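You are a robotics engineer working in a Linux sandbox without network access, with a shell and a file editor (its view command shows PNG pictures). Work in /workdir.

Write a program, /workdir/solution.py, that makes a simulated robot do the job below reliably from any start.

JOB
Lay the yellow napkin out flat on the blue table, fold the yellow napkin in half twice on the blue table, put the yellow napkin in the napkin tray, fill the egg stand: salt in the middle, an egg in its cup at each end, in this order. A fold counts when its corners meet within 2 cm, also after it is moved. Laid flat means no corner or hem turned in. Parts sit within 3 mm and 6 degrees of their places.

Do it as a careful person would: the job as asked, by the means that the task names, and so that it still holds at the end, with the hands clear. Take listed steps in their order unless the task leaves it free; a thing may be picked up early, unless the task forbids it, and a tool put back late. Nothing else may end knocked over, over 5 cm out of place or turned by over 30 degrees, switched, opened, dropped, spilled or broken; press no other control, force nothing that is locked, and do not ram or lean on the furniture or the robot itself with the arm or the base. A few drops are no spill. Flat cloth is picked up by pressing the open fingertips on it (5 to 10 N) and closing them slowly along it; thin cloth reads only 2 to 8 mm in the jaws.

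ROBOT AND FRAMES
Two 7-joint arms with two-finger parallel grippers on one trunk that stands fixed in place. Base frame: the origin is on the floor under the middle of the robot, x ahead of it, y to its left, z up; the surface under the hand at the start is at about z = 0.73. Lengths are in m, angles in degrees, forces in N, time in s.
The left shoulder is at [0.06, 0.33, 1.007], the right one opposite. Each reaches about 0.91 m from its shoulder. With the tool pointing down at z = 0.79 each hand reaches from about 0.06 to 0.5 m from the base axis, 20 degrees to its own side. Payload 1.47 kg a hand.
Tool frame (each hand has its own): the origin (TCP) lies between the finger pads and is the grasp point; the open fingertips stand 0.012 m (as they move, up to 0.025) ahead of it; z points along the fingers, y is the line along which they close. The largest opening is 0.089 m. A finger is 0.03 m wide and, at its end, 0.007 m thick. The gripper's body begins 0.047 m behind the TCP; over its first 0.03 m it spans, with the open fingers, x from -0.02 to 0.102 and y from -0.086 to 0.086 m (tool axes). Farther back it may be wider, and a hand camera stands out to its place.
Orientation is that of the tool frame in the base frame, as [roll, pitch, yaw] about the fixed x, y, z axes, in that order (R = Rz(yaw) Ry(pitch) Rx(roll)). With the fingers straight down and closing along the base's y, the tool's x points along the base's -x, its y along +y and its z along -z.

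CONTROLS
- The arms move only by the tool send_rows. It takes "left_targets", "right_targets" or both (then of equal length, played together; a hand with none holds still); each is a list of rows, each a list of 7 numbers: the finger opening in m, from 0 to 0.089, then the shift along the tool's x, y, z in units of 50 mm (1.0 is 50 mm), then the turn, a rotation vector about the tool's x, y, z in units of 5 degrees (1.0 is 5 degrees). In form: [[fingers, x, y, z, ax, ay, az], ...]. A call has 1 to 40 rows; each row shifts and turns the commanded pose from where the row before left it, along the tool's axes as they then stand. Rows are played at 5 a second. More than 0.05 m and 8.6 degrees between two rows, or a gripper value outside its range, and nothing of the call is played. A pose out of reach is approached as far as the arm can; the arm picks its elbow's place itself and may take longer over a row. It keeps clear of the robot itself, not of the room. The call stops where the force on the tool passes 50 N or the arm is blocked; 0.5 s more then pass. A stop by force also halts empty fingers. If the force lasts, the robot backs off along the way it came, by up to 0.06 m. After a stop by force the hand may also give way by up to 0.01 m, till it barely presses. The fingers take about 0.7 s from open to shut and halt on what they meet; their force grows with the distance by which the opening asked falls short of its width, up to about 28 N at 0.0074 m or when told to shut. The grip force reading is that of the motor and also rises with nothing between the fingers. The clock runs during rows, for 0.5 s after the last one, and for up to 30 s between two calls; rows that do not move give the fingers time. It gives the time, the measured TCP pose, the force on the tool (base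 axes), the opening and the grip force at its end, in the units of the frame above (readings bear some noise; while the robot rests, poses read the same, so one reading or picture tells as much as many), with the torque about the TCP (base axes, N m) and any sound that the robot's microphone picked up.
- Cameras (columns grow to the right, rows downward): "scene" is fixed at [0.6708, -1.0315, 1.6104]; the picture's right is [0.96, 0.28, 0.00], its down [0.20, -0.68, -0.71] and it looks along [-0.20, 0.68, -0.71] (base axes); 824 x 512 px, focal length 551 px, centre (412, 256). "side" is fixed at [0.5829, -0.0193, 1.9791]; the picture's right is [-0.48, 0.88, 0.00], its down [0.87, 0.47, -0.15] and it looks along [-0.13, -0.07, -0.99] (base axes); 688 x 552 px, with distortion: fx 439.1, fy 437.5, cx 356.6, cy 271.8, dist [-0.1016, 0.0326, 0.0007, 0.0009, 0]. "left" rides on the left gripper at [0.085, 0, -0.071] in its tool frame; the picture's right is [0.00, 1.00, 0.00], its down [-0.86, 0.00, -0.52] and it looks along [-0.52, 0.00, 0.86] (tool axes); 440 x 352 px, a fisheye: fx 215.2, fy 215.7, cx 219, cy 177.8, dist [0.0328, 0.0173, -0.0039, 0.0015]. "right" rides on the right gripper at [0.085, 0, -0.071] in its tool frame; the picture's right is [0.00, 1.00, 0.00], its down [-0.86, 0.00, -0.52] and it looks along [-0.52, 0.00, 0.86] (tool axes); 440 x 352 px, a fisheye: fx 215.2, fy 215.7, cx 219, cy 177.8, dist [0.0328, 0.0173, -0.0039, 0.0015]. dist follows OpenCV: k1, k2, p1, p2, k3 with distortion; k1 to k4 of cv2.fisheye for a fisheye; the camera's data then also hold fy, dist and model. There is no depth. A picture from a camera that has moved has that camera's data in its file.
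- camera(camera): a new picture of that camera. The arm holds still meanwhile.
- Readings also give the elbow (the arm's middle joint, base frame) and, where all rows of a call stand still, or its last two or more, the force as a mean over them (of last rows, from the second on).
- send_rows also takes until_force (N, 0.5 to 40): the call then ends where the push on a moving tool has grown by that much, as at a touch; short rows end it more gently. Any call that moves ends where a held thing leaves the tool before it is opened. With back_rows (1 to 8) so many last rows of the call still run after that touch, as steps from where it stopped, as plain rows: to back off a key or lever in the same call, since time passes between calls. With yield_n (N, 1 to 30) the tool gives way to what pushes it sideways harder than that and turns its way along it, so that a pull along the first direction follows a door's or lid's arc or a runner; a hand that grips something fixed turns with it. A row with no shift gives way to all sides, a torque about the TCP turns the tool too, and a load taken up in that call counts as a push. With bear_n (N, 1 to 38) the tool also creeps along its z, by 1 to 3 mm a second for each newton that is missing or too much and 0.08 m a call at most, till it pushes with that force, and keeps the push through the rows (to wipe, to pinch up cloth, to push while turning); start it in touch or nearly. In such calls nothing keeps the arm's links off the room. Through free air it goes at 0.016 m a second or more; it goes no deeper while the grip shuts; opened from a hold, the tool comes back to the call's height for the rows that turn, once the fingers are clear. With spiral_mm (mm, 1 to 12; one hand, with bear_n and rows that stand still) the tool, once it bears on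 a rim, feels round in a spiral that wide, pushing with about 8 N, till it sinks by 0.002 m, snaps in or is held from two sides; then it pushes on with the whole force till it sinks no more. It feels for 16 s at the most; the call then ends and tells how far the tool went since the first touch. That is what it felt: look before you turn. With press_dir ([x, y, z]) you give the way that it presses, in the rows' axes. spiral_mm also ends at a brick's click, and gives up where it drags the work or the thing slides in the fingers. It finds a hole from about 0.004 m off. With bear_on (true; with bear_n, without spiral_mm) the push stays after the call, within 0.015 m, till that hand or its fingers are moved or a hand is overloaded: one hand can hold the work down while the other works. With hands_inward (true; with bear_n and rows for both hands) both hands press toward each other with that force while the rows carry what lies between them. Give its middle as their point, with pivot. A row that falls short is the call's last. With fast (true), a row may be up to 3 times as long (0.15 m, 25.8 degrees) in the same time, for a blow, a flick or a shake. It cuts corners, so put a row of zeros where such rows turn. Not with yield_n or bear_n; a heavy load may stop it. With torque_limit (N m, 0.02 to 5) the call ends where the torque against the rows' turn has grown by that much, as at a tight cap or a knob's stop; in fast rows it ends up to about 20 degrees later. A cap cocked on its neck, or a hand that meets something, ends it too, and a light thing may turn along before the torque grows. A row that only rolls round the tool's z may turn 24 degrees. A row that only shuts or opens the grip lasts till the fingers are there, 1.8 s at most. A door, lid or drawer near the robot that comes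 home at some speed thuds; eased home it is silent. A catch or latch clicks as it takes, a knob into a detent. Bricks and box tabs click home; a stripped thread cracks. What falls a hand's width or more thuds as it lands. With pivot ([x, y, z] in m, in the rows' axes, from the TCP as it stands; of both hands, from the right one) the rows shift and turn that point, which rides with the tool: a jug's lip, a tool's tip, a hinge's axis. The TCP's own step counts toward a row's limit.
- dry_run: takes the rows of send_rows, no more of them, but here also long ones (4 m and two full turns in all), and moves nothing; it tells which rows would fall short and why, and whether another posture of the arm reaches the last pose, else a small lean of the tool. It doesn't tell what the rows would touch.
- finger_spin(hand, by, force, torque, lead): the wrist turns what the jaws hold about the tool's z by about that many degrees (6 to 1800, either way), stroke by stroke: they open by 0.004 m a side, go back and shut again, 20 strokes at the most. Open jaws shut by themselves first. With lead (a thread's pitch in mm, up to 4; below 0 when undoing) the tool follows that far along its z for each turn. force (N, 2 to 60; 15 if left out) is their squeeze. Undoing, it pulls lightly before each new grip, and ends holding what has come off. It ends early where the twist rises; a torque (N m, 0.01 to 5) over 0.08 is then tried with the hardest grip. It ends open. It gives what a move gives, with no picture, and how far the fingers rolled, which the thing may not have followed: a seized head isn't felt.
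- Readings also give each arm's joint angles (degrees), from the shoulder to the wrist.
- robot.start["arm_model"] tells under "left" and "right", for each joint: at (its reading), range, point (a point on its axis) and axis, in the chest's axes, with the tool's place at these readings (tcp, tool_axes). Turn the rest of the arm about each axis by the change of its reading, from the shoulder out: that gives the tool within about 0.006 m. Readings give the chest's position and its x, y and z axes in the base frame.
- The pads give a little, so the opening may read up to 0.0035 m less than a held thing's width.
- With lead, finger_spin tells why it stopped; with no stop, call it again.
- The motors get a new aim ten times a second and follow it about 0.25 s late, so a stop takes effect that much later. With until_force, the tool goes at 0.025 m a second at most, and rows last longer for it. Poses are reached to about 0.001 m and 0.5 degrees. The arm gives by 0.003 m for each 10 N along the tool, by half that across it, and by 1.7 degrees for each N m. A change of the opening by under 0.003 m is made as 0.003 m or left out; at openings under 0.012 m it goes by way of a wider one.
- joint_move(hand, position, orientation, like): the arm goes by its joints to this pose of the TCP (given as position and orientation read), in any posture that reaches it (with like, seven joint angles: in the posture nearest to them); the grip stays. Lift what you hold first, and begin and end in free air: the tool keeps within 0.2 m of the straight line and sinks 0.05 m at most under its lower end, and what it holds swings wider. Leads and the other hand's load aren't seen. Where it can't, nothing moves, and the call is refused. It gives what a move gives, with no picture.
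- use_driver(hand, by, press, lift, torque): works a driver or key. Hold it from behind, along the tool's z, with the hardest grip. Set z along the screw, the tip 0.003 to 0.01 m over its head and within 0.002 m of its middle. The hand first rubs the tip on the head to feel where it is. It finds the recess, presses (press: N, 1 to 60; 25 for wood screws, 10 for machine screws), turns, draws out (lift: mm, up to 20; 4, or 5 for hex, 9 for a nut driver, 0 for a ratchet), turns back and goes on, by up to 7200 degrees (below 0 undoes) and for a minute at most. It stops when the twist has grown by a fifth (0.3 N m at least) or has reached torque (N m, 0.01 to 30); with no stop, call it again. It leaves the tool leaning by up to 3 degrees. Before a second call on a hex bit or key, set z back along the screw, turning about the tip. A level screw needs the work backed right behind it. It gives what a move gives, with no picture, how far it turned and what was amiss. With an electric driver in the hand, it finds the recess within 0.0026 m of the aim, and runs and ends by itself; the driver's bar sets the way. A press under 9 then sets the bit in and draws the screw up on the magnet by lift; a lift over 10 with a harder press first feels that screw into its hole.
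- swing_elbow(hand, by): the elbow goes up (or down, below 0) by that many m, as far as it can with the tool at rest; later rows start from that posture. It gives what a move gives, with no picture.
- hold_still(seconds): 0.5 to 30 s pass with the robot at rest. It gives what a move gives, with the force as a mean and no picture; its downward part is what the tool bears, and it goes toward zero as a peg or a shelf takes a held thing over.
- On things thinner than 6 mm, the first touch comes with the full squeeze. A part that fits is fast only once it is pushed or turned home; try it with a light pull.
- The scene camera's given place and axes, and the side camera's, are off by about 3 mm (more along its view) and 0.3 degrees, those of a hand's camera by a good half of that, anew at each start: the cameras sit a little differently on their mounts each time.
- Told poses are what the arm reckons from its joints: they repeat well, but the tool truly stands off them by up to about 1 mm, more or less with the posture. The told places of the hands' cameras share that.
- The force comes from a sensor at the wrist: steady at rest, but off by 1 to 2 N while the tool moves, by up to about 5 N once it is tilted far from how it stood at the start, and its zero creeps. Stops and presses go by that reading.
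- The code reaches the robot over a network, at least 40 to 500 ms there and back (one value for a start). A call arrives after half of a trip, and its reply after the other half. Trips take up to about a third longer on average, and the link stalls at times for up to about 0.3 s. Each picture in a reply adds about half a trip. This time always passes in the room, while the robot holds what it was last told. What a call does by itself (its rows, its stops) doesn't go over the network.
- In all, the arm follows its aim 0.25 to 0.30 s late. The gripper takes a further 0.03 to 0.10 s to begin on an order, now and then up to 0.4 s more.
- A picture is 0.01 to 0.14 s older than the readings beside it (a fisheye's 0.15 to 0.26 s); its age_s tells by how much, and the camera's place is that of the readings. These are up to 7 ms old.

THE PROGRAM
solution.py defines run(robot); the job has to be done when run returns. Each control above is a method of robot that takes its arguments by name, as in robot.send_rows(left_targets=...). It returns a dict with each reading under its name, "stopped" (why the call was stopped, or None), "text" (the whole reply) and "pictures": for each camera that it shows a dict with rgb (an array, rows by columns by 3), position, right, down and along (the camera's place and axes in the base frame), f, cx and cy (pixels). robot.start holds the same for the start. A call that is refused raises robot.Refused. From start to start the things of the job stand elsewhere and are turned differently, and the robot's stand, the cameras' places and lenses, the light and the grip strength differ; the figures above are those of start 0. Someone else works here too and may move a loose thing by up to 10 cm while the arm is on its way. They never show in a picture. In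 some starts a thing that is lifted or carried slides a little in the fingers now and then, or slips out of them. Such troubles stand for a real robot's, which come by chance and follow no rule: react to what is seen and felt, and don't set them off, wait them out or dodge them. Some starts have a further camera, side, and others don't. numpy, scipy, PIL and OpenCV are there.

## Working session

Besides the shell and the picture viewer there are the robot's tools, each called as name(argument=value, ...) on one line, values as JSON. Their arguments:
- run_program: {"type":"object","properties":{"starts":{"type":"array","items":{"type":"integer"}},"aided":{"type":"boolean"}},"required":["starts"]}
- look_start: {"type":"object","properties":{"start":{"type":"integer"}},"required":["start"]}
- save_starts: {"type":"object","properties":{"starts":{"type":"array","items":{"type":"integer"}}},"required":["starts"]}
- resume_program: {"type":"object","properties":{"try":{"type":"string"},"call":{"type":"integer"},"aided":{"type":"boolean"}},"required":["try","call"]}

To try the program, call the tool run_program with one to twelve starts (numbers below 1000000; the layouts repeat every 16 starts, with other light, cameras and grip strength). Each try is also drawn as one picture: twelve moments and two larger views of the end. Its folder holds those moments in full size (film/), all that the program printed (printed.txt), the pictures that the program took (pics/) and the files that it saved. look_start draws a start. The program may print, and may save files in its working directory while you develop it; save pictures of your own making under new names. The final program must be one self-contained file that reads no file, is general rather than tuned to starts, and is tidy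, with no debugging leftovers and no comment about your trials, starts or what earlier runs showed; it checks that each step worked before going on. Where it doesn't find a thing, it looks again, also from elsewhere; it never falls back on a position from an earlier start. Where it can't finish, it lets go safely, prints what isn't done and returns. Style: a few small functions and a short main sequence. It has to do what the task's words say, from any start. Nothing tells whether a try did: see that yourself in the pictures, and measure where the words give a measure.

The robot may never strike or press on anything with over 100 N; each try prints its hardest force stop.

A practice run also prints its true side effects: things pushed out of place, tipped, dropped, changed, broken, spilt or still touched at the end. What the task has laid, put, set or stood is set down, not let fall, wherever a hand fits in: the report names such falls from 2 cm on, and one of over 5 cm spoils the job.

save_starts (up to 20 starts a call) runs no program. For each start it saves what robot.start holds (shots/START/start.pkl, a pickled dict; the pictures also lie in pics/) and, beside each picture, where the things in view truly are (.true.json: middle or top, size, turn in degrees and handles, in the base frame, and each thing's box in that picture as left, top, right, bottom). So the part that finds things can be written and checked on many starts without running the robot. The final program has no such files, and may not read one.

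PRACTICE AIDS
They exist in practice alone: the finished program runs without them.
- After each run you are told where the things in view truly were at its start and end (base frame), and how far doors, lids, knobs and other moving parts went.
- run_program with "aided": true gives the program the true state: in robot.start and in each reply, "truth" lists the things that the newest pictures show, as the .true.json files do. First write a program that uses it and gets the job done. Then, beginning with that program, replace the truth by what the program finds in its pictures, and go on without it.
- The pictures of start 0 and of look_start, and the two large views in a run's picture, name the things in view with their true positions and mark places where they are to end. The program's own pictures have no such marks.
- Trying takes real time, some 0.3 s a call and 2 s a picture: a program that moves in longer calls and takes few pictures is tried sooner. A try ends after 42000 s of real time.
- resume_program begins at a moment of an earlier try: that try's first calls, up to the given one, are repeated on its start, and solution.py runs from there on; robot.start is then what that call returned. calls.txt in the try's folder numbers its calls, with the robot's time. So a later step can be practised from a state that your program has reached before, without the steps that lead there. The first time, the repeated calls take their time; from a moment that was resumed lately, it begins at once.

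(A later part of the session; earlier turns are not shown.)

```bash
cd /workdir && cat src/h_fold.py
```

```text
# ---------------------------------------------------------------- sliding and folding

QUARTER = (CLOTH / 2 + 0.005,) * 2
OVERHANG = 0.029                        # of the napkin's end beyond the table's edge, to be taken by its faces
SAG = 0.008                             # slack that keeps the hands from pulling against each other
DEPTHS = np.array([0.036, 0.021])       # of the left and right fingertips under that end


def swept(corners, goal, spin, bow=np.zeros(2)):
    """The places that these points pass as their middle goes to the goal, bowing aside, and they turn about it."""
    middle = corners.mean(0)
    return np.array([middle + share * (goal - middle) + np.sin(np.pi * share) * bow + (corners - middle) @ turn(UP, share * spin)[:2, :2].T
                     for share in np.linspace(0, 1, 7)])


def room_along(table, stages):
    return table.room(np.concatenate([resample(stage, 60) for stage in stages])).min()


def push(arms, table, spots, yaws, opening, floor=0.0):
    """Presses on the napkin and takes it along, each hand through its spots and yaws; False if the arms cannot."""
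    def pose(stage, height):
        return {h: tips_at(xy[stage], height, reaching(h, at(xy[stage], TABLE + TIPS + height), yaws[h][stage]), opening) for h, xy in spots.items()}
    path = [pose(stage, floor) for stage in range(7)]
    if not all(is_clear(table, leg) for leg in path) or not arms.can(pose(0, 0.12), *path[::2]):
        return False
    if arms.travel(pose(0, 0.12)) or not bear_down(arms, path[0], 4):
        return False
    sunk = {h: UP * (arms.position(h)[2] - path[0][h][0][2]) for h in spots}
    arms.move(*({h: (p + sunk[h], axes) for h, (p, axes, _) in leg.items()} for leg in path[1:]), step=0.015, bear_n=4)
    arms.move({'step': 0.015, **{h: (arms.position(h) + UP * 0.03,) for h in spots}}, {h: (arms.position(h) + UP * 0.11,) for h in spots})
    truth(arms, 'slid')
    return True


def slide(arms, table, outline, way, centre, spins):
    """Brings the napkin to this centre with both hands and turns it by one of the spins; gives that spin."""
    corners = outline.facing(-way)
    shift = (centre - corners.mean(0)) @ way
    for spin in spins:
        goal = centre + (max(0, table.front + 0.02 - swept(corners, centre, spin)[-1, :, 0].min()), 0)
        routes = [swept(corners, goal, spin, bow) for bow in sorted(np.mgrid[-0.09:0.04:0.03, -0.04:0.05:0.02].reshape(2, -1).T, key=np.linalg.norm)]
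        stages = max(routes, key=lambda route: min(0.012, room_along(table, route), route[..., 0].min() - table.front))
        depths = (0.6, 0.4) if spin < -30 else (0.7 if shift > 0 else 0.2,) * 2
        spots = {h: np.array([(1 - depth) * side, (1 - depth) * (1 - side), depth * (1 - side), depth * side]) @ stages
                 for h, depth, side in zip(HANDS, depths, (0.88, 0.12))}
        log('SLIDE', spin, goal - corners.mean(0))
        if push(arms, table, spots, {h: 180 * SIDE[h] + spin * np.linspace(-0.5, 0.5, 7) for h in HANDS}, 0.012):
            return spin
    raise Failed('there is no room to slide the napkin')


def choose_lane(table, patch, width, yaws):
    """The point on the table's front edge and the yaw from which a strip of this width has the most room."""
    def merit(lane):
        y, yaw = lane
        strip = box((table.front, y) + 0.12 * heading(yaw), (0.24, width), yaw)
        return min(0.025, table.room(resample(strip, 80)).min()) - 0.05 * abs(y - patch.centre[1]) - 0.0003 * abs(yaw)
    y, yaw = max(itertools.product(patch.centre[1] + np.linspace(-0.05, 0.05, 21), yaws), key=merit)
    return np.array([table.front, y]), yaw


class Hem(Bar):
    """Two pinches, with the cameras outward, near the ends of one hem."""
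    hang, trail = CLOTH - HEM_BITE, 0.234

    def __init__(self, grips, inset):
        super().__init__(grips)
        self.insets = np.array([inset, inset])

    def landing(self, lower, yaw):
        """Poses that let the held corners down on these two and leave them."""
        return self.laying(lower.mean(0) + 0.019 * heading(yaw), yaw, -heading(yaw), ((0.02, 0.017),), LOOSEN, 0.013)


class Clamps:
    """Both hands, pointing down and inward from the sides, with the napkin's overhanging end between their pads."""
    hands, yaw, hang, trail, insets = HANDS, 0.0, 0.32, 0.214, DEPTHS + 0.005

    def __init__(self, front, sides, pitches):
        tips = sides - DEPTHS * (1, -1)
        self.front, self.pitches = front, dict(zip(HANDS, pitches))
        self.middle, self.span = np.array([front - 0.02, tips.mean()]), tips[0] - tips[1] - 0.02

    def hand_pose(self, hand, middle, height, yaw, opening, out):
        """A hand with the tip of its lower pad so high and so far out; it leans back when it is high in front of the table."""
        lean = 40 * ramp(self.front - middle[0], -0.04, 0.03) * ramp(height, 0.05, 0.15)
        pitch = self.pitches[hand] - 10 * (hand == 'left' and out < 0.06) * ramp(height, -0.012, 0.006)
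        axes = turn(UP, yaw) @ turn((0, 1, 0), lean) @ turn((SIDE[hand], 0, 0), pitch - 90) @ down(180)
        tip = at(middle + SIDE[hand] * (self.span / 2 + out) * heading(yaw + 90), TABLE + height)
        return tip - (TIPS - 0.014 * (opening / OPEN) ** 3) * axes[:, 2] + SIDE[hand] * opening / 2 * axes[:, 1], axes, opening

    def pose(self, middle, height, yaw, opening=0.0, out=0.0):
        return {h: self.hand_pose(h, middle, height, yaw, opening, out) for h in HANDS}

    def taking(self):
        """Poses that bring the lower fingers down beside the end, one after the other in under it, and shut the upper ones on it."""
        above, beside, rising = (0.02, 0.09, 0.06, 0.05), (-0.005, 0.02, 0.055, 0.05), (-0.005, -0.008, 0.01, 0.045)
        stages = {'left': (above, beside, (-0.005, -0.044, 0.06, 0.08), (-0.005, -0.044, 0.018, 0.085), rising, rising),
                  'right': (above, beside, (-0.005, -0.026, 0.04, 0.056), (-0.005, -0.026, 0.04, 0.056), (-0.005, -0.026, 0.015, 0.056), rising)}
        legs = [[self.hand_pose(h, self.middle + (ahead, 0), height, 0, opening, out) for ahead, height, out, opening in stages[h]] for h in HANDS]
        return [dict(zip(HANDS, leg)) for leg in zip(*legs)] + [self.pose(self.middle, 0.007, 0, opening) for opening in (0.035, 0)]

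    def landing(self, lower, yaw):
        """Poses that let the held corners down on these two, going by the open side, and leave them."""
        end = lower[0] - (self.span / 2 + 0.034) * heading(yaw + 90) + 0.006 * heading(yaw)
        stages = (0.04, 0.03, 0, 0), (0.015, 0.018, 0, 0), (0, 0.016, 0, 0), (0, 0.016, 0.02, 0), (0, 0.018, 0.02, 0.03), (0, 0.035, 0.02, 0.052), (0, 0.12, 0.02, 0.052)
        return [self.pose(end + ahead * heading(yaw), height, yaw, opening, out) for ahead, height, opening, out in stages]


def doubling(bar, edge, yaw, out):
    """Where the free end comes to lie, and the poses that hang it so far out over the table's edge, drag it there and turn back."""
    way, skew = heading(yaw), bar.span / 2 * abs(np.sin(np.radians(yaw)))
    end, start = edge + (0.03 + skew) * way, edge - (out + skew) * way
    forth = [(start, bar.hang + 0.01), (start, 0.18 if out > 0 else bar.hang), (end + 0.02 * way, 0.15 if out > 0 else bar.hang - 0.04)]
    back = [(end + ahead * way, height) for ahead, height in ((bar.trail, 0.13), (0.165, 0.125), (0.12, 0.1), (0.08, 0.068))]
    return end, [bar.pose(xy, height, yaw) for xy, height in forth + back]


def lower_corners(bar, end, yaw):
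    return end + np.outer((bar.span / 2 + bar.insets) * (1, -1), heading(yaw + 90))


def near_corners(arms, table, expected, way):
    """Both near corners, each seen by the hand beside it; one that is not seen is placed by the other."""
    seen = [near_corner(arms, table, h, xy, way) for h, xy in zip(HANDS, expected)]
    log('corners', *seen, 'expected', np.array(expected))
    shifts = [xy - place for xy, place in zip(seen, expected) if xy is not None]
    return expected + np.array(shifts) if shifts else None


def double(arms, table, bar, over, edge, yaw, out):
    """Hangs the napkin from the bar, lays its lower half down and the upper half back on it, corner on corner."""
    start = doubling(bar, edge, yaw, out)[1][0]
    arms.move(*lifting(bar, over, edge, yaw, bar.hang)[:-1], start, step=0.04)
    truth(arms, 'hung')
    log('hung', *(arms.state[h + '_force'] for h in HANDS))
    if isinstance(bar, Hem):
        stretch(arms, bar, np.mean([p + TIPS * axes[:, 2] for p, axes, _ in start.values()], 0)[:2], bar.hang + 0.01, yaw, bar.span + 0.025)
    end, legs = doubling(bar, edge, yaw, out)
    arms.move(*legs, {'rows': 2}, step=0.035)
    lower = near_corners(arms, table, lower_corners(bar, end, yaw), heading(yaw))
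    for h in HANDS:
        shot(arms, h, 'look' + h)
    truth(arms, 'look')
    lower = lower_corners(bar, end, yaw) if lower is None else lower
    lay(arms, bar.landing(lower, np.clip(bearing(lower[0] - lower[1]) - 90, yaw - 8, yaw + 8)))
    truth(arms, 'released')


def hem_between(table, corners, inset):
    """The pinches for the hem between these two corners, the left one first; None if the hands have no room there."""
    along = unit(corners[1] - corners[0])
    sites = [Site(0, xy + SIDE[h] * inset * along, normal(along), 1.0, 1.0) for h, xy in zip(HANDS, corners)]
    grips = [grip for h, site in zip(HANDS, sites) for _, grip in grips_at(table, h, site, HEM_BITE) if abs(grip.yaw) > 200]
    return Hem(grips, inset) if len(grips) == 2 else None


def plan_first_fold(arms, table, outline, corners, edge, yaw):
    """The pinches and the distance in front of the table with which the arms can fold from this hem; None if they cannot."""
    for inset, out in itertools.product((0.018, 0.025), (0.04, 0.02, -0.02)):
        bar = hem_between(table, corners, inset)
        if bar:
            end, legs = doubling(bar, edge, yaw, out)
            if bar.can(arms, table, lifting(bar, outline.middle, edge, yaw, bar.hang) + legs + bar.landing(lower_corners(bar, end, yaw), yaw)):
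                return bar, out


def fold_first(arms, table, patch, outline):
    """Folds the flat napkin in half, with its crease on the far side, or else slides it to where the hands get at its near hem."""
    corners, lane = outline.facing(-patch.away), choose_lane(table, patch, CLOTH, range(-12, 13, 4))
    plan = plan_first_fold(arms, table, outline, corners, *lane)
    if not plan or not approach(arms, patch, plan[0]):
        skew = wrapped(bearing(corners[0] + corners[3] - corners[1] - corners[2]) - 90 - patch.yaw)
        slide(arms, table, outline, patch.away, patch.point(0.01, 0), [-skew, 0])
        return
    bar, out = plan
    seen = near_corners(arms, table, corners[:2], heading(bar.yaw))
    if seen is not None and np.abs(seen - corners[:2]).max() < 0.03:
        bar = hem_between(table, seen, bar.insets[0]) or bar
        mark(outline, bar)
        log('FOLD out', out, 'lane', *lane, 'span', bar.span)
        truth(arms, 'before')
        if not pinch(arms, bar):
            double(arms, table, bar, outline.middle, *lane, out)


def front_edge(view, rough):
    """The x of the table's front edge, from a view whose camera stood behind it; the blue's blur reaches a little beyond it."""
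    near = np.abs(view.xy[:, 0, 0] - rough) < 0.02
    blue = np.exp(view.light - view.yellow)[near]
    bare = (np.abs(view.red + view.yellow)[near][-6:].max(0) < 0.16) & (blue[-6:].min(0) > 0.6)
    if near.sum() < 35 or bare.sum() < 100:
        return rough
    return view.xy[near, 0, 0][ndimage.gaussian_filter1d(np.diff(blue[:, bare].mean(1)), 1.5).argmax()] + 0.0035


def straightened(outline):
    """The corners of the half-folded napkin, the near left one first, as they would be if its near end did not droop."""
    corners = outline.facing(-heading(0))
    return np.r_[corners[:1:-1] - (CLOTH + 0.004) * unit(corners[2:].sum(0) - corners[:2].sum(0)), corners[2:]]


def overhang(arms, table, patch, corners):
    """Slides the half-folded napkin square to the table's front edge, till its near end hangs over."""
    edge, _ = choose_lane(table, patch, CLOTH - 0.03, [0])
    spin = 90 - bearing(corners[0] + corners[3] - corners[1] - corners[2])
    turned = swept(corners, corners.mean(0), spin)[-1]
    stages = swept(corners, corners.mean(0) + edge - (OVERHANG + turned[0, 0], turned[:2, 1].mean()), spin)
    log('OVERHANG', spin, edge, stages[0])
    for depth in (0.28, 0.45):
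        spots = {h: np.array([(1 - depth) * side, (1 - depth) * (1 - side), depth * (1 - side), depth * side]) @ stages for h, side in zip(HANDS, (0.88, 0.12))}
        if push(arms, table, spots, {h: 270 * SIDE[h] + spin * np.linspace(-0.5, 0.5, 7) for h in HANDS}, 0.012):
            return
    raise Failed("there is no room to slide the napkin over the table's edge")


def plan_second_fold(arms, table, sides):
    """The flattest clamps, and the distance in front of the table, with which the arms can fold between these sides."""
    for pitches, out in itertools.product(((48, 55), (55, 55), (55, 62), (62, 66)), (0.045, 0.03)):
        bar = Clamps(table.front, sides, pitches)
        end, legs = doubling(bar, bar.middle + (0.02, 0), 0, out)
        legs = bar.taking() + legs + bar.landing(lower_corners(bar, end, 0), 0)[2::3]
        if all(is_clear(table, {h: leg[h]}) for leg in legs for h in HANDS) and arms.can(*legs):
            return bar, out
    raise Failed("there is no room to take the napkin at the table's edge")


def fold_second(arms, table, patch, outline):
    """Folds the half-folded napkin, whose crease is on the right, again, or else slides it to where its end can be taken."""
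    corners = straightened(outline)
    log('over', table.front - corners[:2, 0])
    if (np.abs(table.front - OVERHANG - corners[:2, 0]) > (0.007, 0.012)).any():
        return overhang(arms, table, patch, corners)
    across = outline.rim[np.abs(outline.rim[:, 0] - table.front - 0.015) < 0.01, 1]
    bar, out = plan_second_fold(arms, table, np.array([across.max() - 0.002, across.min() + 0.002]))
    log('FOLD out', out, bar.pitches, bar.middle, 'span', bar.span)
    above, beside, below, under, *rising, raised, shut = bar.taking()
    truth(arms, 'before')
    stopped = arms.travel(above) or not is_unmoved(arms, 'left', outline, corners[0] + (0.06, 0))
    stopped = stopped or arms.move(beside) or arms.move(below, under, step=0.006, until_force=15)
    log('under', *(arms.state[h + '_force'] for h in HANDS))
    stopped = stopped or arms.move(*rising, raised, {**shut, 'rows': 6}, {'rows': 1}, step=0.008)
    truth(arms, 'shut')
    log('shut', *(arms.state[h + '_force'] for h in HANDS))
    if stopped or len(holding(arms, HANDS)) < 2:
        arms.move(*[raised] * (not stopped), beside, above, step=0.02)
    else:
        bar.span -= SAG
        arms.move(bar.pose(bar.middle + (0.008, 0), 0.045, 0), step=0.015)
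        log('lift', *(arms.state[h + '_force'] for h in HANDS))
        peek(arms, HANDS, 'lift')
        double(arms, table, bar, bar.middle + (0.08, 0), bar.middle + (0.02, 0), 0, out)


def fold_in_half(arms, table, patch, outline, fold, folds):
    """Works at a fold till the napkin's outline is no longer that of so many folds; gives its outline then."""
    for attempt in range(5):
        table.front = front_edge(outline.view, table.front)
        fold(arms, table, patch, outline)
        outline = view_napkin(arms, table, patch.centre)
        if outline.misfit(folds) > 0.03:
            break
    return outline


def fold_twice(arms, table, patch, outline):
    """Folds the flat napkin toward the robot, turns its crease to the right and folds it again; gives its outline then."""
    outline = fold_in_half(arms, table, patch, outline, fold_first, 0)
    log('HALF', outline.misfit(1), outline.sides(), outline.blunt())
    if outline.misfit(1) > 0.015:
        return outline
    slide(arms, table, outline, patch.away, patch.centre, (-85, -75, -60))
    return fold_in_half(arms, table, patch, view_napkin(arms, table, patch.centre), fold_second, 1)


def shake_out(arms, table, patch, outline):
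    """Opens a badly folded napkin by lifting its top layer alone, which a light pinch inside the near left corner takes."""
    for attempt in range(3):
        corner = outline.nearest(outline.middle + (-0.3, 0.3))
        inside = corner + 0.04 * unit(outline.middle - corner)
        sites = [Site(0, inside - 0.015 * way, way, 0.0, 0.0) for way in CIRCLE[::15]]
        choices = [(-cost, Bar([grip], patch.yaw), False) for site in sites for cost, grip in grips_at(table, 'left', site, 0.026)]
        spread(arms, table, patch, outline, *choose_bar(arms, table, patch, outline, choices, False), force=4)
        outline = view_napkin(arms, table, patch.centre)
        log('UNFOLD', outline.misfit(1), outline.misfit(2))
        if min(outline.misfit(1), outline.misfit(2)) > 0.035:
            break
    return outline


def fold_napkin(arms, table, patch):
    """Lays the napkin flat and folds it twice, anew if the folds are not true; gives its outline."""
    outline = view_napkin(arms, table, patch.centre)
    for slack in SLACKS:
        outline = lay_flat(arms, table, patch, outline)
        log('FLAT')
        outline = fold_twice(arms, table, patch, outline)
        log('QUARTER', outline.misfit(2), outline.sides(), outline.blunt())
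        inspect(arms, outline)
        slack = SLACKS[-1] if arms.state['time'] > 0 else slack  # debug
        if outline.misfit(2) < slack:
            return outline
        if min(outline.misfit(1), outline.misfit(2)) < 0.035 and slack < SLACKS[-1]:
            outline = shake_out(arms, table, patch, outline)
        if slack == SLACKS[-1]: break  # debug
    raise Failed('the napkin is not folded neatly')


SLACKS = (0.0115, 0.03)


# ---------------------------------------------------------------- stowing

TRAY_FLOOR = 0.233
TOW_BITE = 0.04
TRAIL = 0.135           # from the towing fingers to the part of the napkin that drags


def nudge(arms, table, outline, yaw, goal, spin, floor=0.0):
    """Slides and turns the folded napkin, whose closed corner points along this yaw, with the right hand alone."""
    middle = outline.quadrangle().mean(0)
    spots = swept(middle + np.outer((-0.015, 0.015), heading(yaw)), goal, spin)[:, 0]
    yaws = (yaw + spin / 2 + 90) % 180 - 270 + spin * np.linspace(-0.5, 0.5, 7)
    log('NUDGE', goal - middle, spin)
    return push(arms, table, {'right': spots}, {'right': yaws}, 0.055, floor)


def closed_corner(outline, yaw):
    """The folded napkin's corner that points about along this yaw, and the yaw of its diagonal."""
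    corners = outline.quadrangle()
    corner = corners[np.argmax(corners @ heading(yaw))]
    return corner, yaw + wrapped(bearing(corner - corners.mean(0)) - yaw)


def entries(tray):
    """The yaws at which the napkin may be towed into the tray, each with its cost."""
    return [(wrapped(tray.yaw + 45 + 90 * k) + askew, abs(askew) * 2) for k in range(4) for askew in range(-18, 19, 6)]


def line_up(arms, table, outline, yaw):
    """Slides the folded napkin to where a nearly straight tow leads into the tray; gives its yaw there."""
    tray, middle, choices = table.one('tray'), outline.quadrangle().mean(0), []
    for (entry, cost), bend, distance in itertools.product(entries(tray), range(-40, 41, 10), (0.3, 0.33, 0.36)):
        goal, spin = tray.xy - distance * heading(entry + bend * 0.6), wrapped(entry + bend - yaw)
        cost += abs(bend) + 0.1 * abs(spin) + 50 * np.linalg.norm(goal - middle) + 500 * max(0, goal[0] - 0.62)
        choices.append((cost, goal, spin))

    def has_room(choice):
        _, goal, spin = choice
        stages = swept(box(middle, QUARTER, yaw + 45), goal, spin)
        return stages[-1, :, 0].min() > table.front + 0.01 and table.room(goal + 0.12 * heading(yaw + spin)) > 0.025 and room_along(table, stages[1:]) > 0.005
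    for cost, goal, spin in itertools.islice(filter(has_room, sorted(choices, key=lambda choice: choice[0])), 8):
        log('LINE', cost, goal)
        if nudge(arms, table, outline, yaw, goal, spin):
            return yaw + spin
    return yaw


def towing(start, yaw, end, entry):
    """The fingers' places and the napkin's yaws as it is towed on a smooth curve from the start to the end."""
    t, a, b = np.linspace(0, 1, 21)[:, None], start - TRAIL * heading(yaw), end - TRAIL * heading(entry)
    third = np.linalg.norm(b - a) / 3
    trail = (1 - t) ** 3 * a + 3 * t * (1 - t) * ((1 - t) * (a + third * heading(yaw)) + t * (b - third * heading(entry))) + t ** 3 * b
    yaws = yaw + wrapped(bearing(np.gradient(trail, axis=0, edge_order=2).T) - yaw)
    return trail + TRAIL * heading(yaws).T, yaws


def tow(arms, table, patch, outline, yaw):
    """Raises the folded napkin by the corner from which all its layers hang and tows it over the tray's rim; gives its yaw then."""
    (corner, yaw), tray = closed_corner(outline, yaw), table.one('tray')
    site, choices = Site(0, outline.nearest(corner), -heading(yaw), 1.0, 1.0), []
    for entry, cost in entries(tray):
        path, yaws = towing(site.xy + TOW_BITE * site.inward, yaw, tray.xy + (0.126 - TOW_BITE) * heading(entry), entry)
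        choices += [(cost + np.abs(np.diff(yaws)).sum(), path, yaws, Bar([grip], yaw)) for _, grip in grips_at(table, 'right', site, TOW_BITE)]
    for cost, path, yaws, bar in sorted(choices, key=lambda choice: choice[0])[:16]:
        gone = np.r_[0, np.cumsum(np.linalg.norm(np.diff(path, axis=0), axis=1))]
        heights = np.minimum(0.09, np.minimum(0.03 + 1.5 * gone, 0.013 + 0.9 * (gone[-1] - gone)))
        legs = [bar.pose(*stage) for stage in zip(path[1:-1], heights[1:], yaws[1:])] + bar.laying(path[-1], yaws[-1], heading(yaws[-1]), (), LOOSEN, 0.008)
        if all(map(bar.can_turn, yaws, path)) and bar.can(arms, table, legs[:-5:2] + legs[-5:]):
            mark(outline, bar)
            log('STOW', 'tray', tray.xy, tray.yaw, 'cost', cost, 'yaws', yaws[0], yaws[-1], 'final', wrapped(yaws[-1] - tray.yaw) % 90)
            if not (approach(arms, patch, bar) and is_unmoved(arms, 'right', outline, bar.middle)) or pinch(arms, bar):
                return yaw
            truth(arms, 'lifted')
            arms.move(*legs[:-6], step=0.025)
            lay(arms, legs[-6:])
            truth(arms, 'stowed')
            return yaws[-1]
    raise Failed('there is no room to tow the napkin into the tray')


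def find_tray(arms, table, outline):
    """The tray: looked for anew while it is bare, and fitted by its rim in the napkin's view once the napkin covers it."""
    tray = table.one('tray')
    if tray.gap(outline.rim).min() > 0:
        table.survey(arms, {'right': ['tray']})
    else:
        vars(tray).update(vars(refine(outline.view, likeness(outline.view, 'tray') * table.on_top(outline.view.xy), tray)[1]))
    return table.one('tray')


def square_up(arms, table, outline, yaw, over):
    """Slides the folded napkin's open corner into the tray's corner and so far beyond, where the rim evens its layers."""
    tray, middle = table.one('tray'), outline.quadrangle().mean(0)
    spin = 45 - (yaw - tray.yaw) % 90
    sides = heading(yaw + np.array([-45, 45]))
    rim = (outline.rim - middle) @ sides
    reach = -rim[(rim < -0.045).all(1)].min(0)
    log('SQUARE', over, spin, reach, TRAY_FLOOR / 2 + (middle - tray.xy) @ heading(yaw + spin + np.array([-45, 45])) - reach)
    return nudge(arms, table, outline, yaw, tray.xy - heading(yaw + spin + np.array([-45, 45])) @ (TRAY_FLOOR / 2 + over - reach), spin, 0.006)


def stow(arms, table, patch, outline):
    """Puts the folded napkin in the tray and sees that it lies within the rim."""
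    yaw, lined_up = -45, False
    for attempt in range(7):
        tray, yaw = find_tray(arms, table, outline), closed_corner(outline, yaw)[1]
        out = tray.gap(outline.rim).max()
        log('IN TRAY', out, 'yaw', yaw, (yaw - tray.yaw) % 90, outline.middle - tray.xy)
        if out < (-0.009 if attempt < 4 else 0):
            in_tray(arms, yaw)
            for over in (-0.004, 0.008, 0.008):
                square_up(arms, table, outline, yaw, over)
                outline = view_napkin(arms, table, tray.xy, TABLE + 0.01)
                tray, yaw = find_tray(arms, table, outline), closed_corner(outline, yaw)[1]
                in_tray(arms, yaw, tray)
            return
        if out < 0.05:
            nudge(arms, table, outline, yaw, tray.xy, 45 - (yaw - tray.yaw) % 90, 0.006)
        elif lined_up or tray.gap(outline.rim).min() < 0:
            yaw = tow(arms, table, patch, outline, yaw)
        else:
            yaw, lined_up = line_up(arms, table, outline, yaw), True
        outline = view_napkin(arms, table, arms.position('right')[:2], TABLE + 0.01)
    raise Failed('the napkin is not in the tray')
```

```bash
cd /workdir && cat src/y_debug.py src/z_main.py
```

```text
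# ---- debugging
ARMS = []
NOTES = [0]
RNG = []
LAST = []
LAST_TEXT = []


def log(*items):
    def short(v):
        if isinstance(v, (float, np.floating)):
            return f'{v:.3f}'
        if isinstance(v, np.ndarray):
            return str(np.round(v, 4).tolist())
        if isinstance(v, dict) and 'own_corners' in v:
            return f"own={v['own_corners']} top={v['top_z']} open={v['lies_open']}"
        return v.split('; the commanded')[0][:200] if isinstance(v, str) else str(v)
    with open('log.txt', 'a') as f:
        f.write(f"{ARMS[0].state['time']:6.1f} " + ' '.join(short(v) for v in items) + '\n')


def napkin(arms, fresh=False):
    if fresh:
        arms.state.update(arms.robot.camera(camera='scene'))
    t = arms.state.get('truth') or []
    found = [o for o in (t['things'] if isinstance(t, dict) else t) if o['name'] == 'yellow napkin']
    return found[0] if found else None


SCENES = [(.67, -1.03), (.76, -1.04), (.48, .76), (.62, .54), (.76, .59), (.15, -.87), (.75, -.92), (.71, .47), (.5, 1.14), (.01, .42), (.7, .74), (.63, 1.24), (.72, -.97), (.72, -.93), (.61, .96), (.76, .96)]


def layout():
    return int(np.linalg.norm(np.array(SCENES) - ARMS[0].robot.start['pictures']['scene']['position'][:2], axis=1).argmin())


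def inspect(arms, o):
    if not 0.2 < o.spread < 0.35:
        return
    corner = o.facing(-heading(0))[0]
    p = at(corner + 0.085 * heading(180), 0.81)
    arms.travel({'left': (at(p, 0.95), down(180), OPEN), 'right': aside('right', o.middle)}, {'left': (p, down(180), OPEN)})
    NOTES[0] += 1
    pic = arms.picture('left')
    view = Overhead(pic, corner + (0.02, -0.02), 0.06, TABLE + 0.005, 0.00025)
    im = np.ascontiguousarray(cv2.remap(pic['rgb'], view.uv, None, cv2.INTER_CUBIC)[::-1, ::-1, ::-1])
    c = truth(arms, 'close')
    for q in c:
        q = (view.lens + (q - view.lens) * (view.z - view.lens[2]) / (q[2] - view.lens[2]))[:2]
        cv2.circle(im, tuple(int(round(x)) for x in (np.array(im.shape[1::-1]) - 1 - (q - view.origin)[::-1] / view.cell)), 3, (0, 255, 0), -1)
    cv2.putText(im, str(round(1000 * spatial.distance.pdist(c).max())), (5, 470), 0, 1, (0, 0, 0), 2)
    cv2.imwrite(f'close_{NOTES[0]:02d}.png', im)
    arms.travel({'left': (at(p, 0.95),)}, {'left': aside('left', o.middle)})


def truth(arms, tag):
    n = napkin(arms, True)
    if n:
        c = np.array(n['own_corners'])
        log('TRUTH', tag, 'apart', round(1000 * spatial.distance.pdist(c).max()), n)
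        return c


def in_tray(arms, yaw, seen=None):
    n = napkin(arms, True)
    t = arms.state.get('truth') or []
    t = [o for o in (t['things'] if isinstance(t, dict) else t) if o['name'] in ('tray', 'napkin tray')]
    if n and t:
        c, xy, a = np.array(n['own_corners']), np.array(t[0].get('centre', t[0].get('top')))[:2], t[0].get('turn', t[0].get('yaw', 0))
        d = yaw + 45 - (yaw - a) % 90
        q = np.c_[(c[:, :2] - xy) @ heading(d + np.array([-45, 45])) + 0.1165, c[:, 2] - 0.736]
        log('WALLS', round(1000 * spatial.distance.pdist(c).max()), np.round(q * 1000).astype(int).tolist(), 'top', n['top_z'], 'tray', xy, a, None if seen is None else (seen.xy - xy) * 1000)


def shot(arms, hand, tag):
    NOTES[0] += 1
    im = cv2.resize(arms.picture(hand)['rgb'][20:290, 70:370, ::-1], None, fx=2, fy=2, interpolation=cv2.INTER_CUBIC)
    cv2.imwrite(f'shot_{NOTES[0]:02d}_{tag}.png', im)


def mark(o, bar):
    name, im, px = LAST
    for g in bar.grips:
        cv2.arrowedLine(im, px(g.start - g.site.inward * g.opening / 2), px(g.start + g.site.inward * g.opening / 2), (0, 0, 255) if g.hand == 'right' else (255, 0, 0), 3, tipLength=.3)
    cv2.imwrite(name, im)


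def peek(arms, hands, tag):
    NOTES[0] += 1
    crops = [arms.picture(h)['rgb'][140:290, 145:295, ::-1] for h in hands]
    im = cv2.resize(np.hstack(crops + [np.zeros_like(crops[0])] * (2 - len(crops))), None, fx=2, fy=2, interpolation=cv2.INTER_CUBIC)
    cv2.putText(im, f"{arms.state['time']:.0f} {tag} {[round(arms.width(h) * 1000, 1) for h in hands]}", (5, 290), 0, .8, (0, 255, 0), 2)
    cv2.imwrite(f'peek_{NOTES[0]:02d}_{tag}.png', im)


def note(arms, o):
    pic = o.view.pic
    view = Overhead(pic, o.view.xy.mean((0, 1)), 0.26)
    im = np.ascontiguousarray(cv2.remap(pic['rgb'], view.uv, None, cv2.INTER_CUBIC)[::-1, ::-1, ::-1])
    px = lambda p: tuple(int(round(x)) for x in (np.array(im.shape[1::-1]) - 1 - (np.asarray(p[:2]) - view.origin)[::-1] / view.cell))
    for i in o.tips:
        if o.corner(i) > 0:
            cv2.putText(im, f'{o.corner(i):.1f}', px(o.rim[i]), 0, .7, (255, 255, 255), 2)
    n = napkin(arms, True)
    for p in n['own_corners'] if n else []:
        cv2.drawMarker(im, px(p), (0, 255, 0), 0, 12, 2)
    cv2.putText(im, f"t={arms.state['time']:.0f} a={o.spread:.2f}", (5, 510), 0, 1, (0, 0, 0), 2)
    NOTES[0] += 1
    cv2.imwrite(f'nap_{NOTES[0]:02d}.png', im)
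    LAST[:] = f'nap_{NOTES[0]:02d}.png', im, px
    log('view', NOTES[0], o.spread, np.round(o.sides(), 3), np.round(o.blunt() * 1000), n)
    log('quad', o.quadrangle())
    log('joints', *(np.round(arms.state[h + '_joint angles']).astype(int) for h in HANDS))


def note_things(arms, view, found, merit):
    pic = [p for p in arms.state['pictures'].values()][-1]
    im = np.ascontiguousarray(cv2.remap(pic['rgb'], view.uv, None, cv2.INTER_CUBIC)[..., ::-1])
    names = {'cup': 'egg cup', 'egg': 'boiled egg', 'salt': 'salt shaker', 'holder': 'pulp egg holder', 'stand': 'egg stand', 'tray': 'tray'}
    NOTES[0] += 1
    for t in found:
        cv2.polylines(im, [np.round((view.silhouette(t.body()) - view.origin) / view.cell * 8).astype(np.int32)[:, ::-1]], True, (0, 0, 255), 1, cv2.LINE_AA, 3)
        T = arms.state.get('truth') or []
        T = [o.get('centre', o.get('top')) for o in (T['things'] if isinstance(T, dict) else T) if o['name'] == names[t.kind]]
        error = min((t.xy - c[:2] for c in T), key=np.linalg.norm) * 1000 if T else None
        log('seen', NOTES[0], t.kind, t.xy, t.foot, 'lying' if t.lying else '', round(t.yaw), merit, 'err', None if error is None else np.round(error, 1))
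    cv2.imwrite(f'thing_{NOTES[0]:02d}.png', im[::-1, ::-1])


def seated(arms):
    T = arms.state.get('truth') or []
    T = T['things'] if isinstance(T, dict) else T
    stand = [o['centre'] for o in T if o['name'] == 'egg stand']
    if not stand:
        return 'no stand in truth'
    rel = lambda o: np.round((np.array(o['centre']) - stand[0]) * 1000).astype(int).tolist()[:2]
    return ' '.join(f"{o['name'].split()[-1]}{rel(o)}z{o['foot_top_z'][0]}t{o['tilt']}".replace(' ', '') for o in T
                    if o['name'] in ('egg cup', 'boiled egg', 'salt shaker') and abs(rel(o)[0]) < 40)


def run(robot):
    arms = Arms(robot)
    ARMS.append(arms)
    try:
        table = Table(arms)
        patch = choose_patch(table)
        log('PATCH', patch.centre, patch.yaw, 'front', table.front, 'tray', table.one('tray').xy, table.one('tray').yaw)
        calibrate(arms, table)
        clear_patch(arms, table, patch)
        calibrate_right(arms, view_napkin(arms, table, patch.centre).middle)
        table.survey(arms, {'right': ['tray']})
        stow(arms, table, patch, fold_napkin(arms, table, patch))
        truth(arms, 'in')
        if layout() in (4, 12) and arms.state['time'] < 500:
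            fill_stand(arms, table)
            truth(arms, 'end')
    except Exception:
        import traceback
        log(*traceback.format_exc().split('\n')[-6:])
```

```bash
cd /workdir && cat dev/pairs.py && python3 dev/pairs.py runs/052_* runs/048_* 2>&1 | cut -c1-220 | head -80; ls runs/052_start96 | head -80
```

```text
"""gaps (held minus lower corner of fold 1; u toward crease 1, v inward along the hem, z) through the later steps"""
import sys,re,ast,numpy as np
def own(l): return np.array(ast.literal_eval(re.search(r'own=(\[\[.*?\]\])',l).group(1)))*1000
def unit(v): return v/np.linalg.norm(v)
T=[]
for d in sys.argv[1:]:
    L=[l for l in open(d+'/log.txt').read().split('\n')]
    rel=[i for i,l in enumerate(L) if 'TRUTH released' in l]
    if len(rel)<2: continue
    get=lambda key,a,b: own(L[max(i for i in range(a,b) if 'TRUTH '+key in L[i])])
    H=get('hung',0,rel[0]); R1=own(L[rel[0]])
    held=np.argsort(-H[:,2])[:2]; low=np.argsort(-H[:,2])[2:]
    B,C=sorted(held,key=lambda k:-R1[k,1]); A,D=sorted(low,key=lambda k:-R1[k,1])
    def gaps(P,u,vl,vr): 
        f=lambda g,v:[g[:2]@u,g[:2]@v,g[2]]
        return f(P[B]-P[A],vl)+f(P[C]-P[D],vr)
    v=unit((R1[C]+R1[D]-R1[A]-R1[B])[:2]); row=gaps(R1,np.array([-v[1],v[0]]),v,-v)
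    P=get('before',rel[0],rel[1]); row+=gaps(P,np.array([0,-1.]),np.array([-1.,0]),np.array([1.,0]))
    P=get('look',rel[0],rel[1]); row+=gaps(P,np.array([0,-1.]),np.array([1.,0]),np.array([1.,0]))
    P=own(L[rel[1]]); row+=gaps(P,np.array([0,-1.]),np.array([1.,0]),np.array([1.,0]))
    f=(P[C]+P[D]-P[A]-P[B])/2; row+=[-f[1],f[0],f[2]]
    import scipy.spatial as sp
    row+=[sp.distance.pdist(P).max()]
    T.append(row); name=d[5:8]+'_'+d.split('start')[1].rjust(3)
    show=lambda r:' '.join(('|| ' if k%6==0 else '| ')+'%3.0f %3.0f %3.0f'%tuple(r[k:k+3]) for k in range(0,27,3))+' = %2.0f'%r[27]
    print(name,show(row))
print('mean   ',show(np.mean(T,0))); print('sd     ',show(np.std(T,0)))
print('        || fold 1: L | R            || at the edge: L | R       || look 2: L | R            || fold 2: L | R            || top-low')
052_100 ||   4  -6   0 |   1  15   1 ||   4  -7   0 |   3  13  13 ||  -1  -1   0 |   1  18 -17 ||  -3   0   0 |   8  23   1 ||  -6   6   0 = 24
052_101 ||  -2 -11   0 |  -1   9   3 ||  -3 -10  -2 |  -1  -1  11 ||  -6   3   6 |  -8   7   7 ||  -6   3   5 |  -8   7   8 || -14  -5   6 = 24
052_103 ||  -5   3   9 |   8   2   1 ||  -4   3   8 |   8  -4  11 || -12   6  -1 |  -3   3   3 ||  -9   7   0 |   2   2   1 || -20  -2   0 = 25
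052_108 ||   3  -4   4 |   3  10   1 ||   2  -2   5 |   5   3  13 ||  -6   0 -10 |  -1  13   2 ||  -5   3   2 |   0  11   2 || -18   1  -2 = 22
052_109 ||  12  -7   6 |   9   8   6 ||  12  -6   5 |   8   0  13 ||  -3  -4 -10 |   0   7   0 ||  -1  -2  -2 |   5   7   6 || -10   0   1 = 14
052_110 ||   5  -7   3 |   6  12  14 ||   6  -6   2 |   7  -5  22 ||  -9   0  -4 |  11  15  -7 ||  -8   1  -2 |   8  15  13 || -11   6   6 = 21
052_111 ||  10  -3   0 |  12   3  -5 ||   9  -4   1 |  16  -2  11 ||  -5  -2  -8 |  12  -3  -8 ||  -4   0   0 |  10   1   1 || -10  -0   6 = 18
052_ 96 ||   5  13  -5 |  22   6   2 ||   6  13  -4 |  22   5   6 ||  12   4   7 |  16   2 -12 ||  13   3   1 |  22   5   5 || -12   6   2 = 29
052_ 98 ||   6   2   1 |  11   3  -5 ||   6   2   1 |  11   7   6 ||  -5   7   1 |  16   1 -12 ||  -5   7   0 |  23   3  -2 ||  -8   5   5 = 24
052_ 99 ||   4  -6   3 |  12   1   1 ||   5  -6   1 |   5   1   3 ||  -4  -4  -2 |   1   2   0 ||  -5  -2   0 |   4   1   2 ||  -8  -8   3 = 17
048_ 80 ||   4   1  14 |   3   9  11 ||   4   0  13 |   4   6  15 ||  -9   3 -14 |   2   9  -1 ||  -7   4 -11 |   2   4   3 ||   8   7   6 = 19
048_ 81 ||   4  12  13 |   2  -6   8 ||   4  13  14 |   3  -7   1 ||  -6  14 -10 |  -2  -3   3 ||  -6  11  -7 |  -1   1   3 || -16  19  -1 = 32
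048_ 82 ||   2  -0   1 |  -2   9   6 ||   1  -1   1 |  -3   7  16 ||   2  -3  -1 |  -6  11   6 ||   2  -2   0 |  -8   5   9 ||  14   4   4 = 19
048_ 83 ||   1  -3   1 |   9  17  -3 ||   2  -2   1 |   9  17  -1 ||  -8  14  -8 |  11  12 -10 ||  -5  15  -4 |   9  16   2 ||  17   6   0 = 28
048_ 86 ||   1   7   1 |   1  -8   4 ||   1   6   1 |   5 -10  13 ||  -2  26   4 |   5  11  -5 ||  -1  24   0 |   3   8  11 || -11   9  10 = 31
048_ 89 ||  -3  -3   6 |   5  15  -4 ||  -2  -3   4 |   7  15   9 ||  -6  -1  -3 |   2  13  -7 ||  -5  -1  -1 |   3  11   1 ||  -9   7   8 = 18
048_ 91 || -10  -3   4 |   5  -1  10 ||  -9  -4   5 |  -1  -9  16 || -11  -4  -1 | -10  10  -1 ||  -9  -3  -1 |  -6   2   8 ||  -2   4   8 = 15
048_ 95 || -13  18   8 |   2   1  10 || -12  18   9 |   2  -1  15 || -16   7  -5 |   1  -2  -1 || -15   8  -5 |   1   1   6 || -15   8   6 = 26
mean    ||   1   0   4 |   6   6   3 ||   2   0   4 |   6   2  11 ||  -5   4  -3 |   3   7  -3 ||  -4   4  -1 |   4   7   4 ||  -7   4   4 = 23
sd      ||   6   8   5 |   6   7   6 ||   6   8   5 |   6   8   6 ||   6   8   6 |   8   6   7 ||   6   7   3 |   8   6   4 ||  10   6   3 =  5
        || fold 1: L | R            || at the edge: L | R       || look 2: L | R            || fold 2: L | R            || top-low
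calls.txt
close_21.png
film
film.png
log.txt
nap_03.png
nap_04.png
nap_05.png
nap_06.png
nap_07.png
nap_08.png
nap_09.png
nap_10.png
nap_11.png
nap_14.png
nap_15.png
nap_16.png
nap_20.png
nap_22.png
nap_23.png
nap_24.png
nap_25.png
nap_26.png
peek_17_lift.png
pics
printed.txt
shot_12_lookleft.png
shot_13_lookright.png
shot_18_lookleft.png
shot_19_lookright.png
solution.py
thing_01.png
thing_02.png
```

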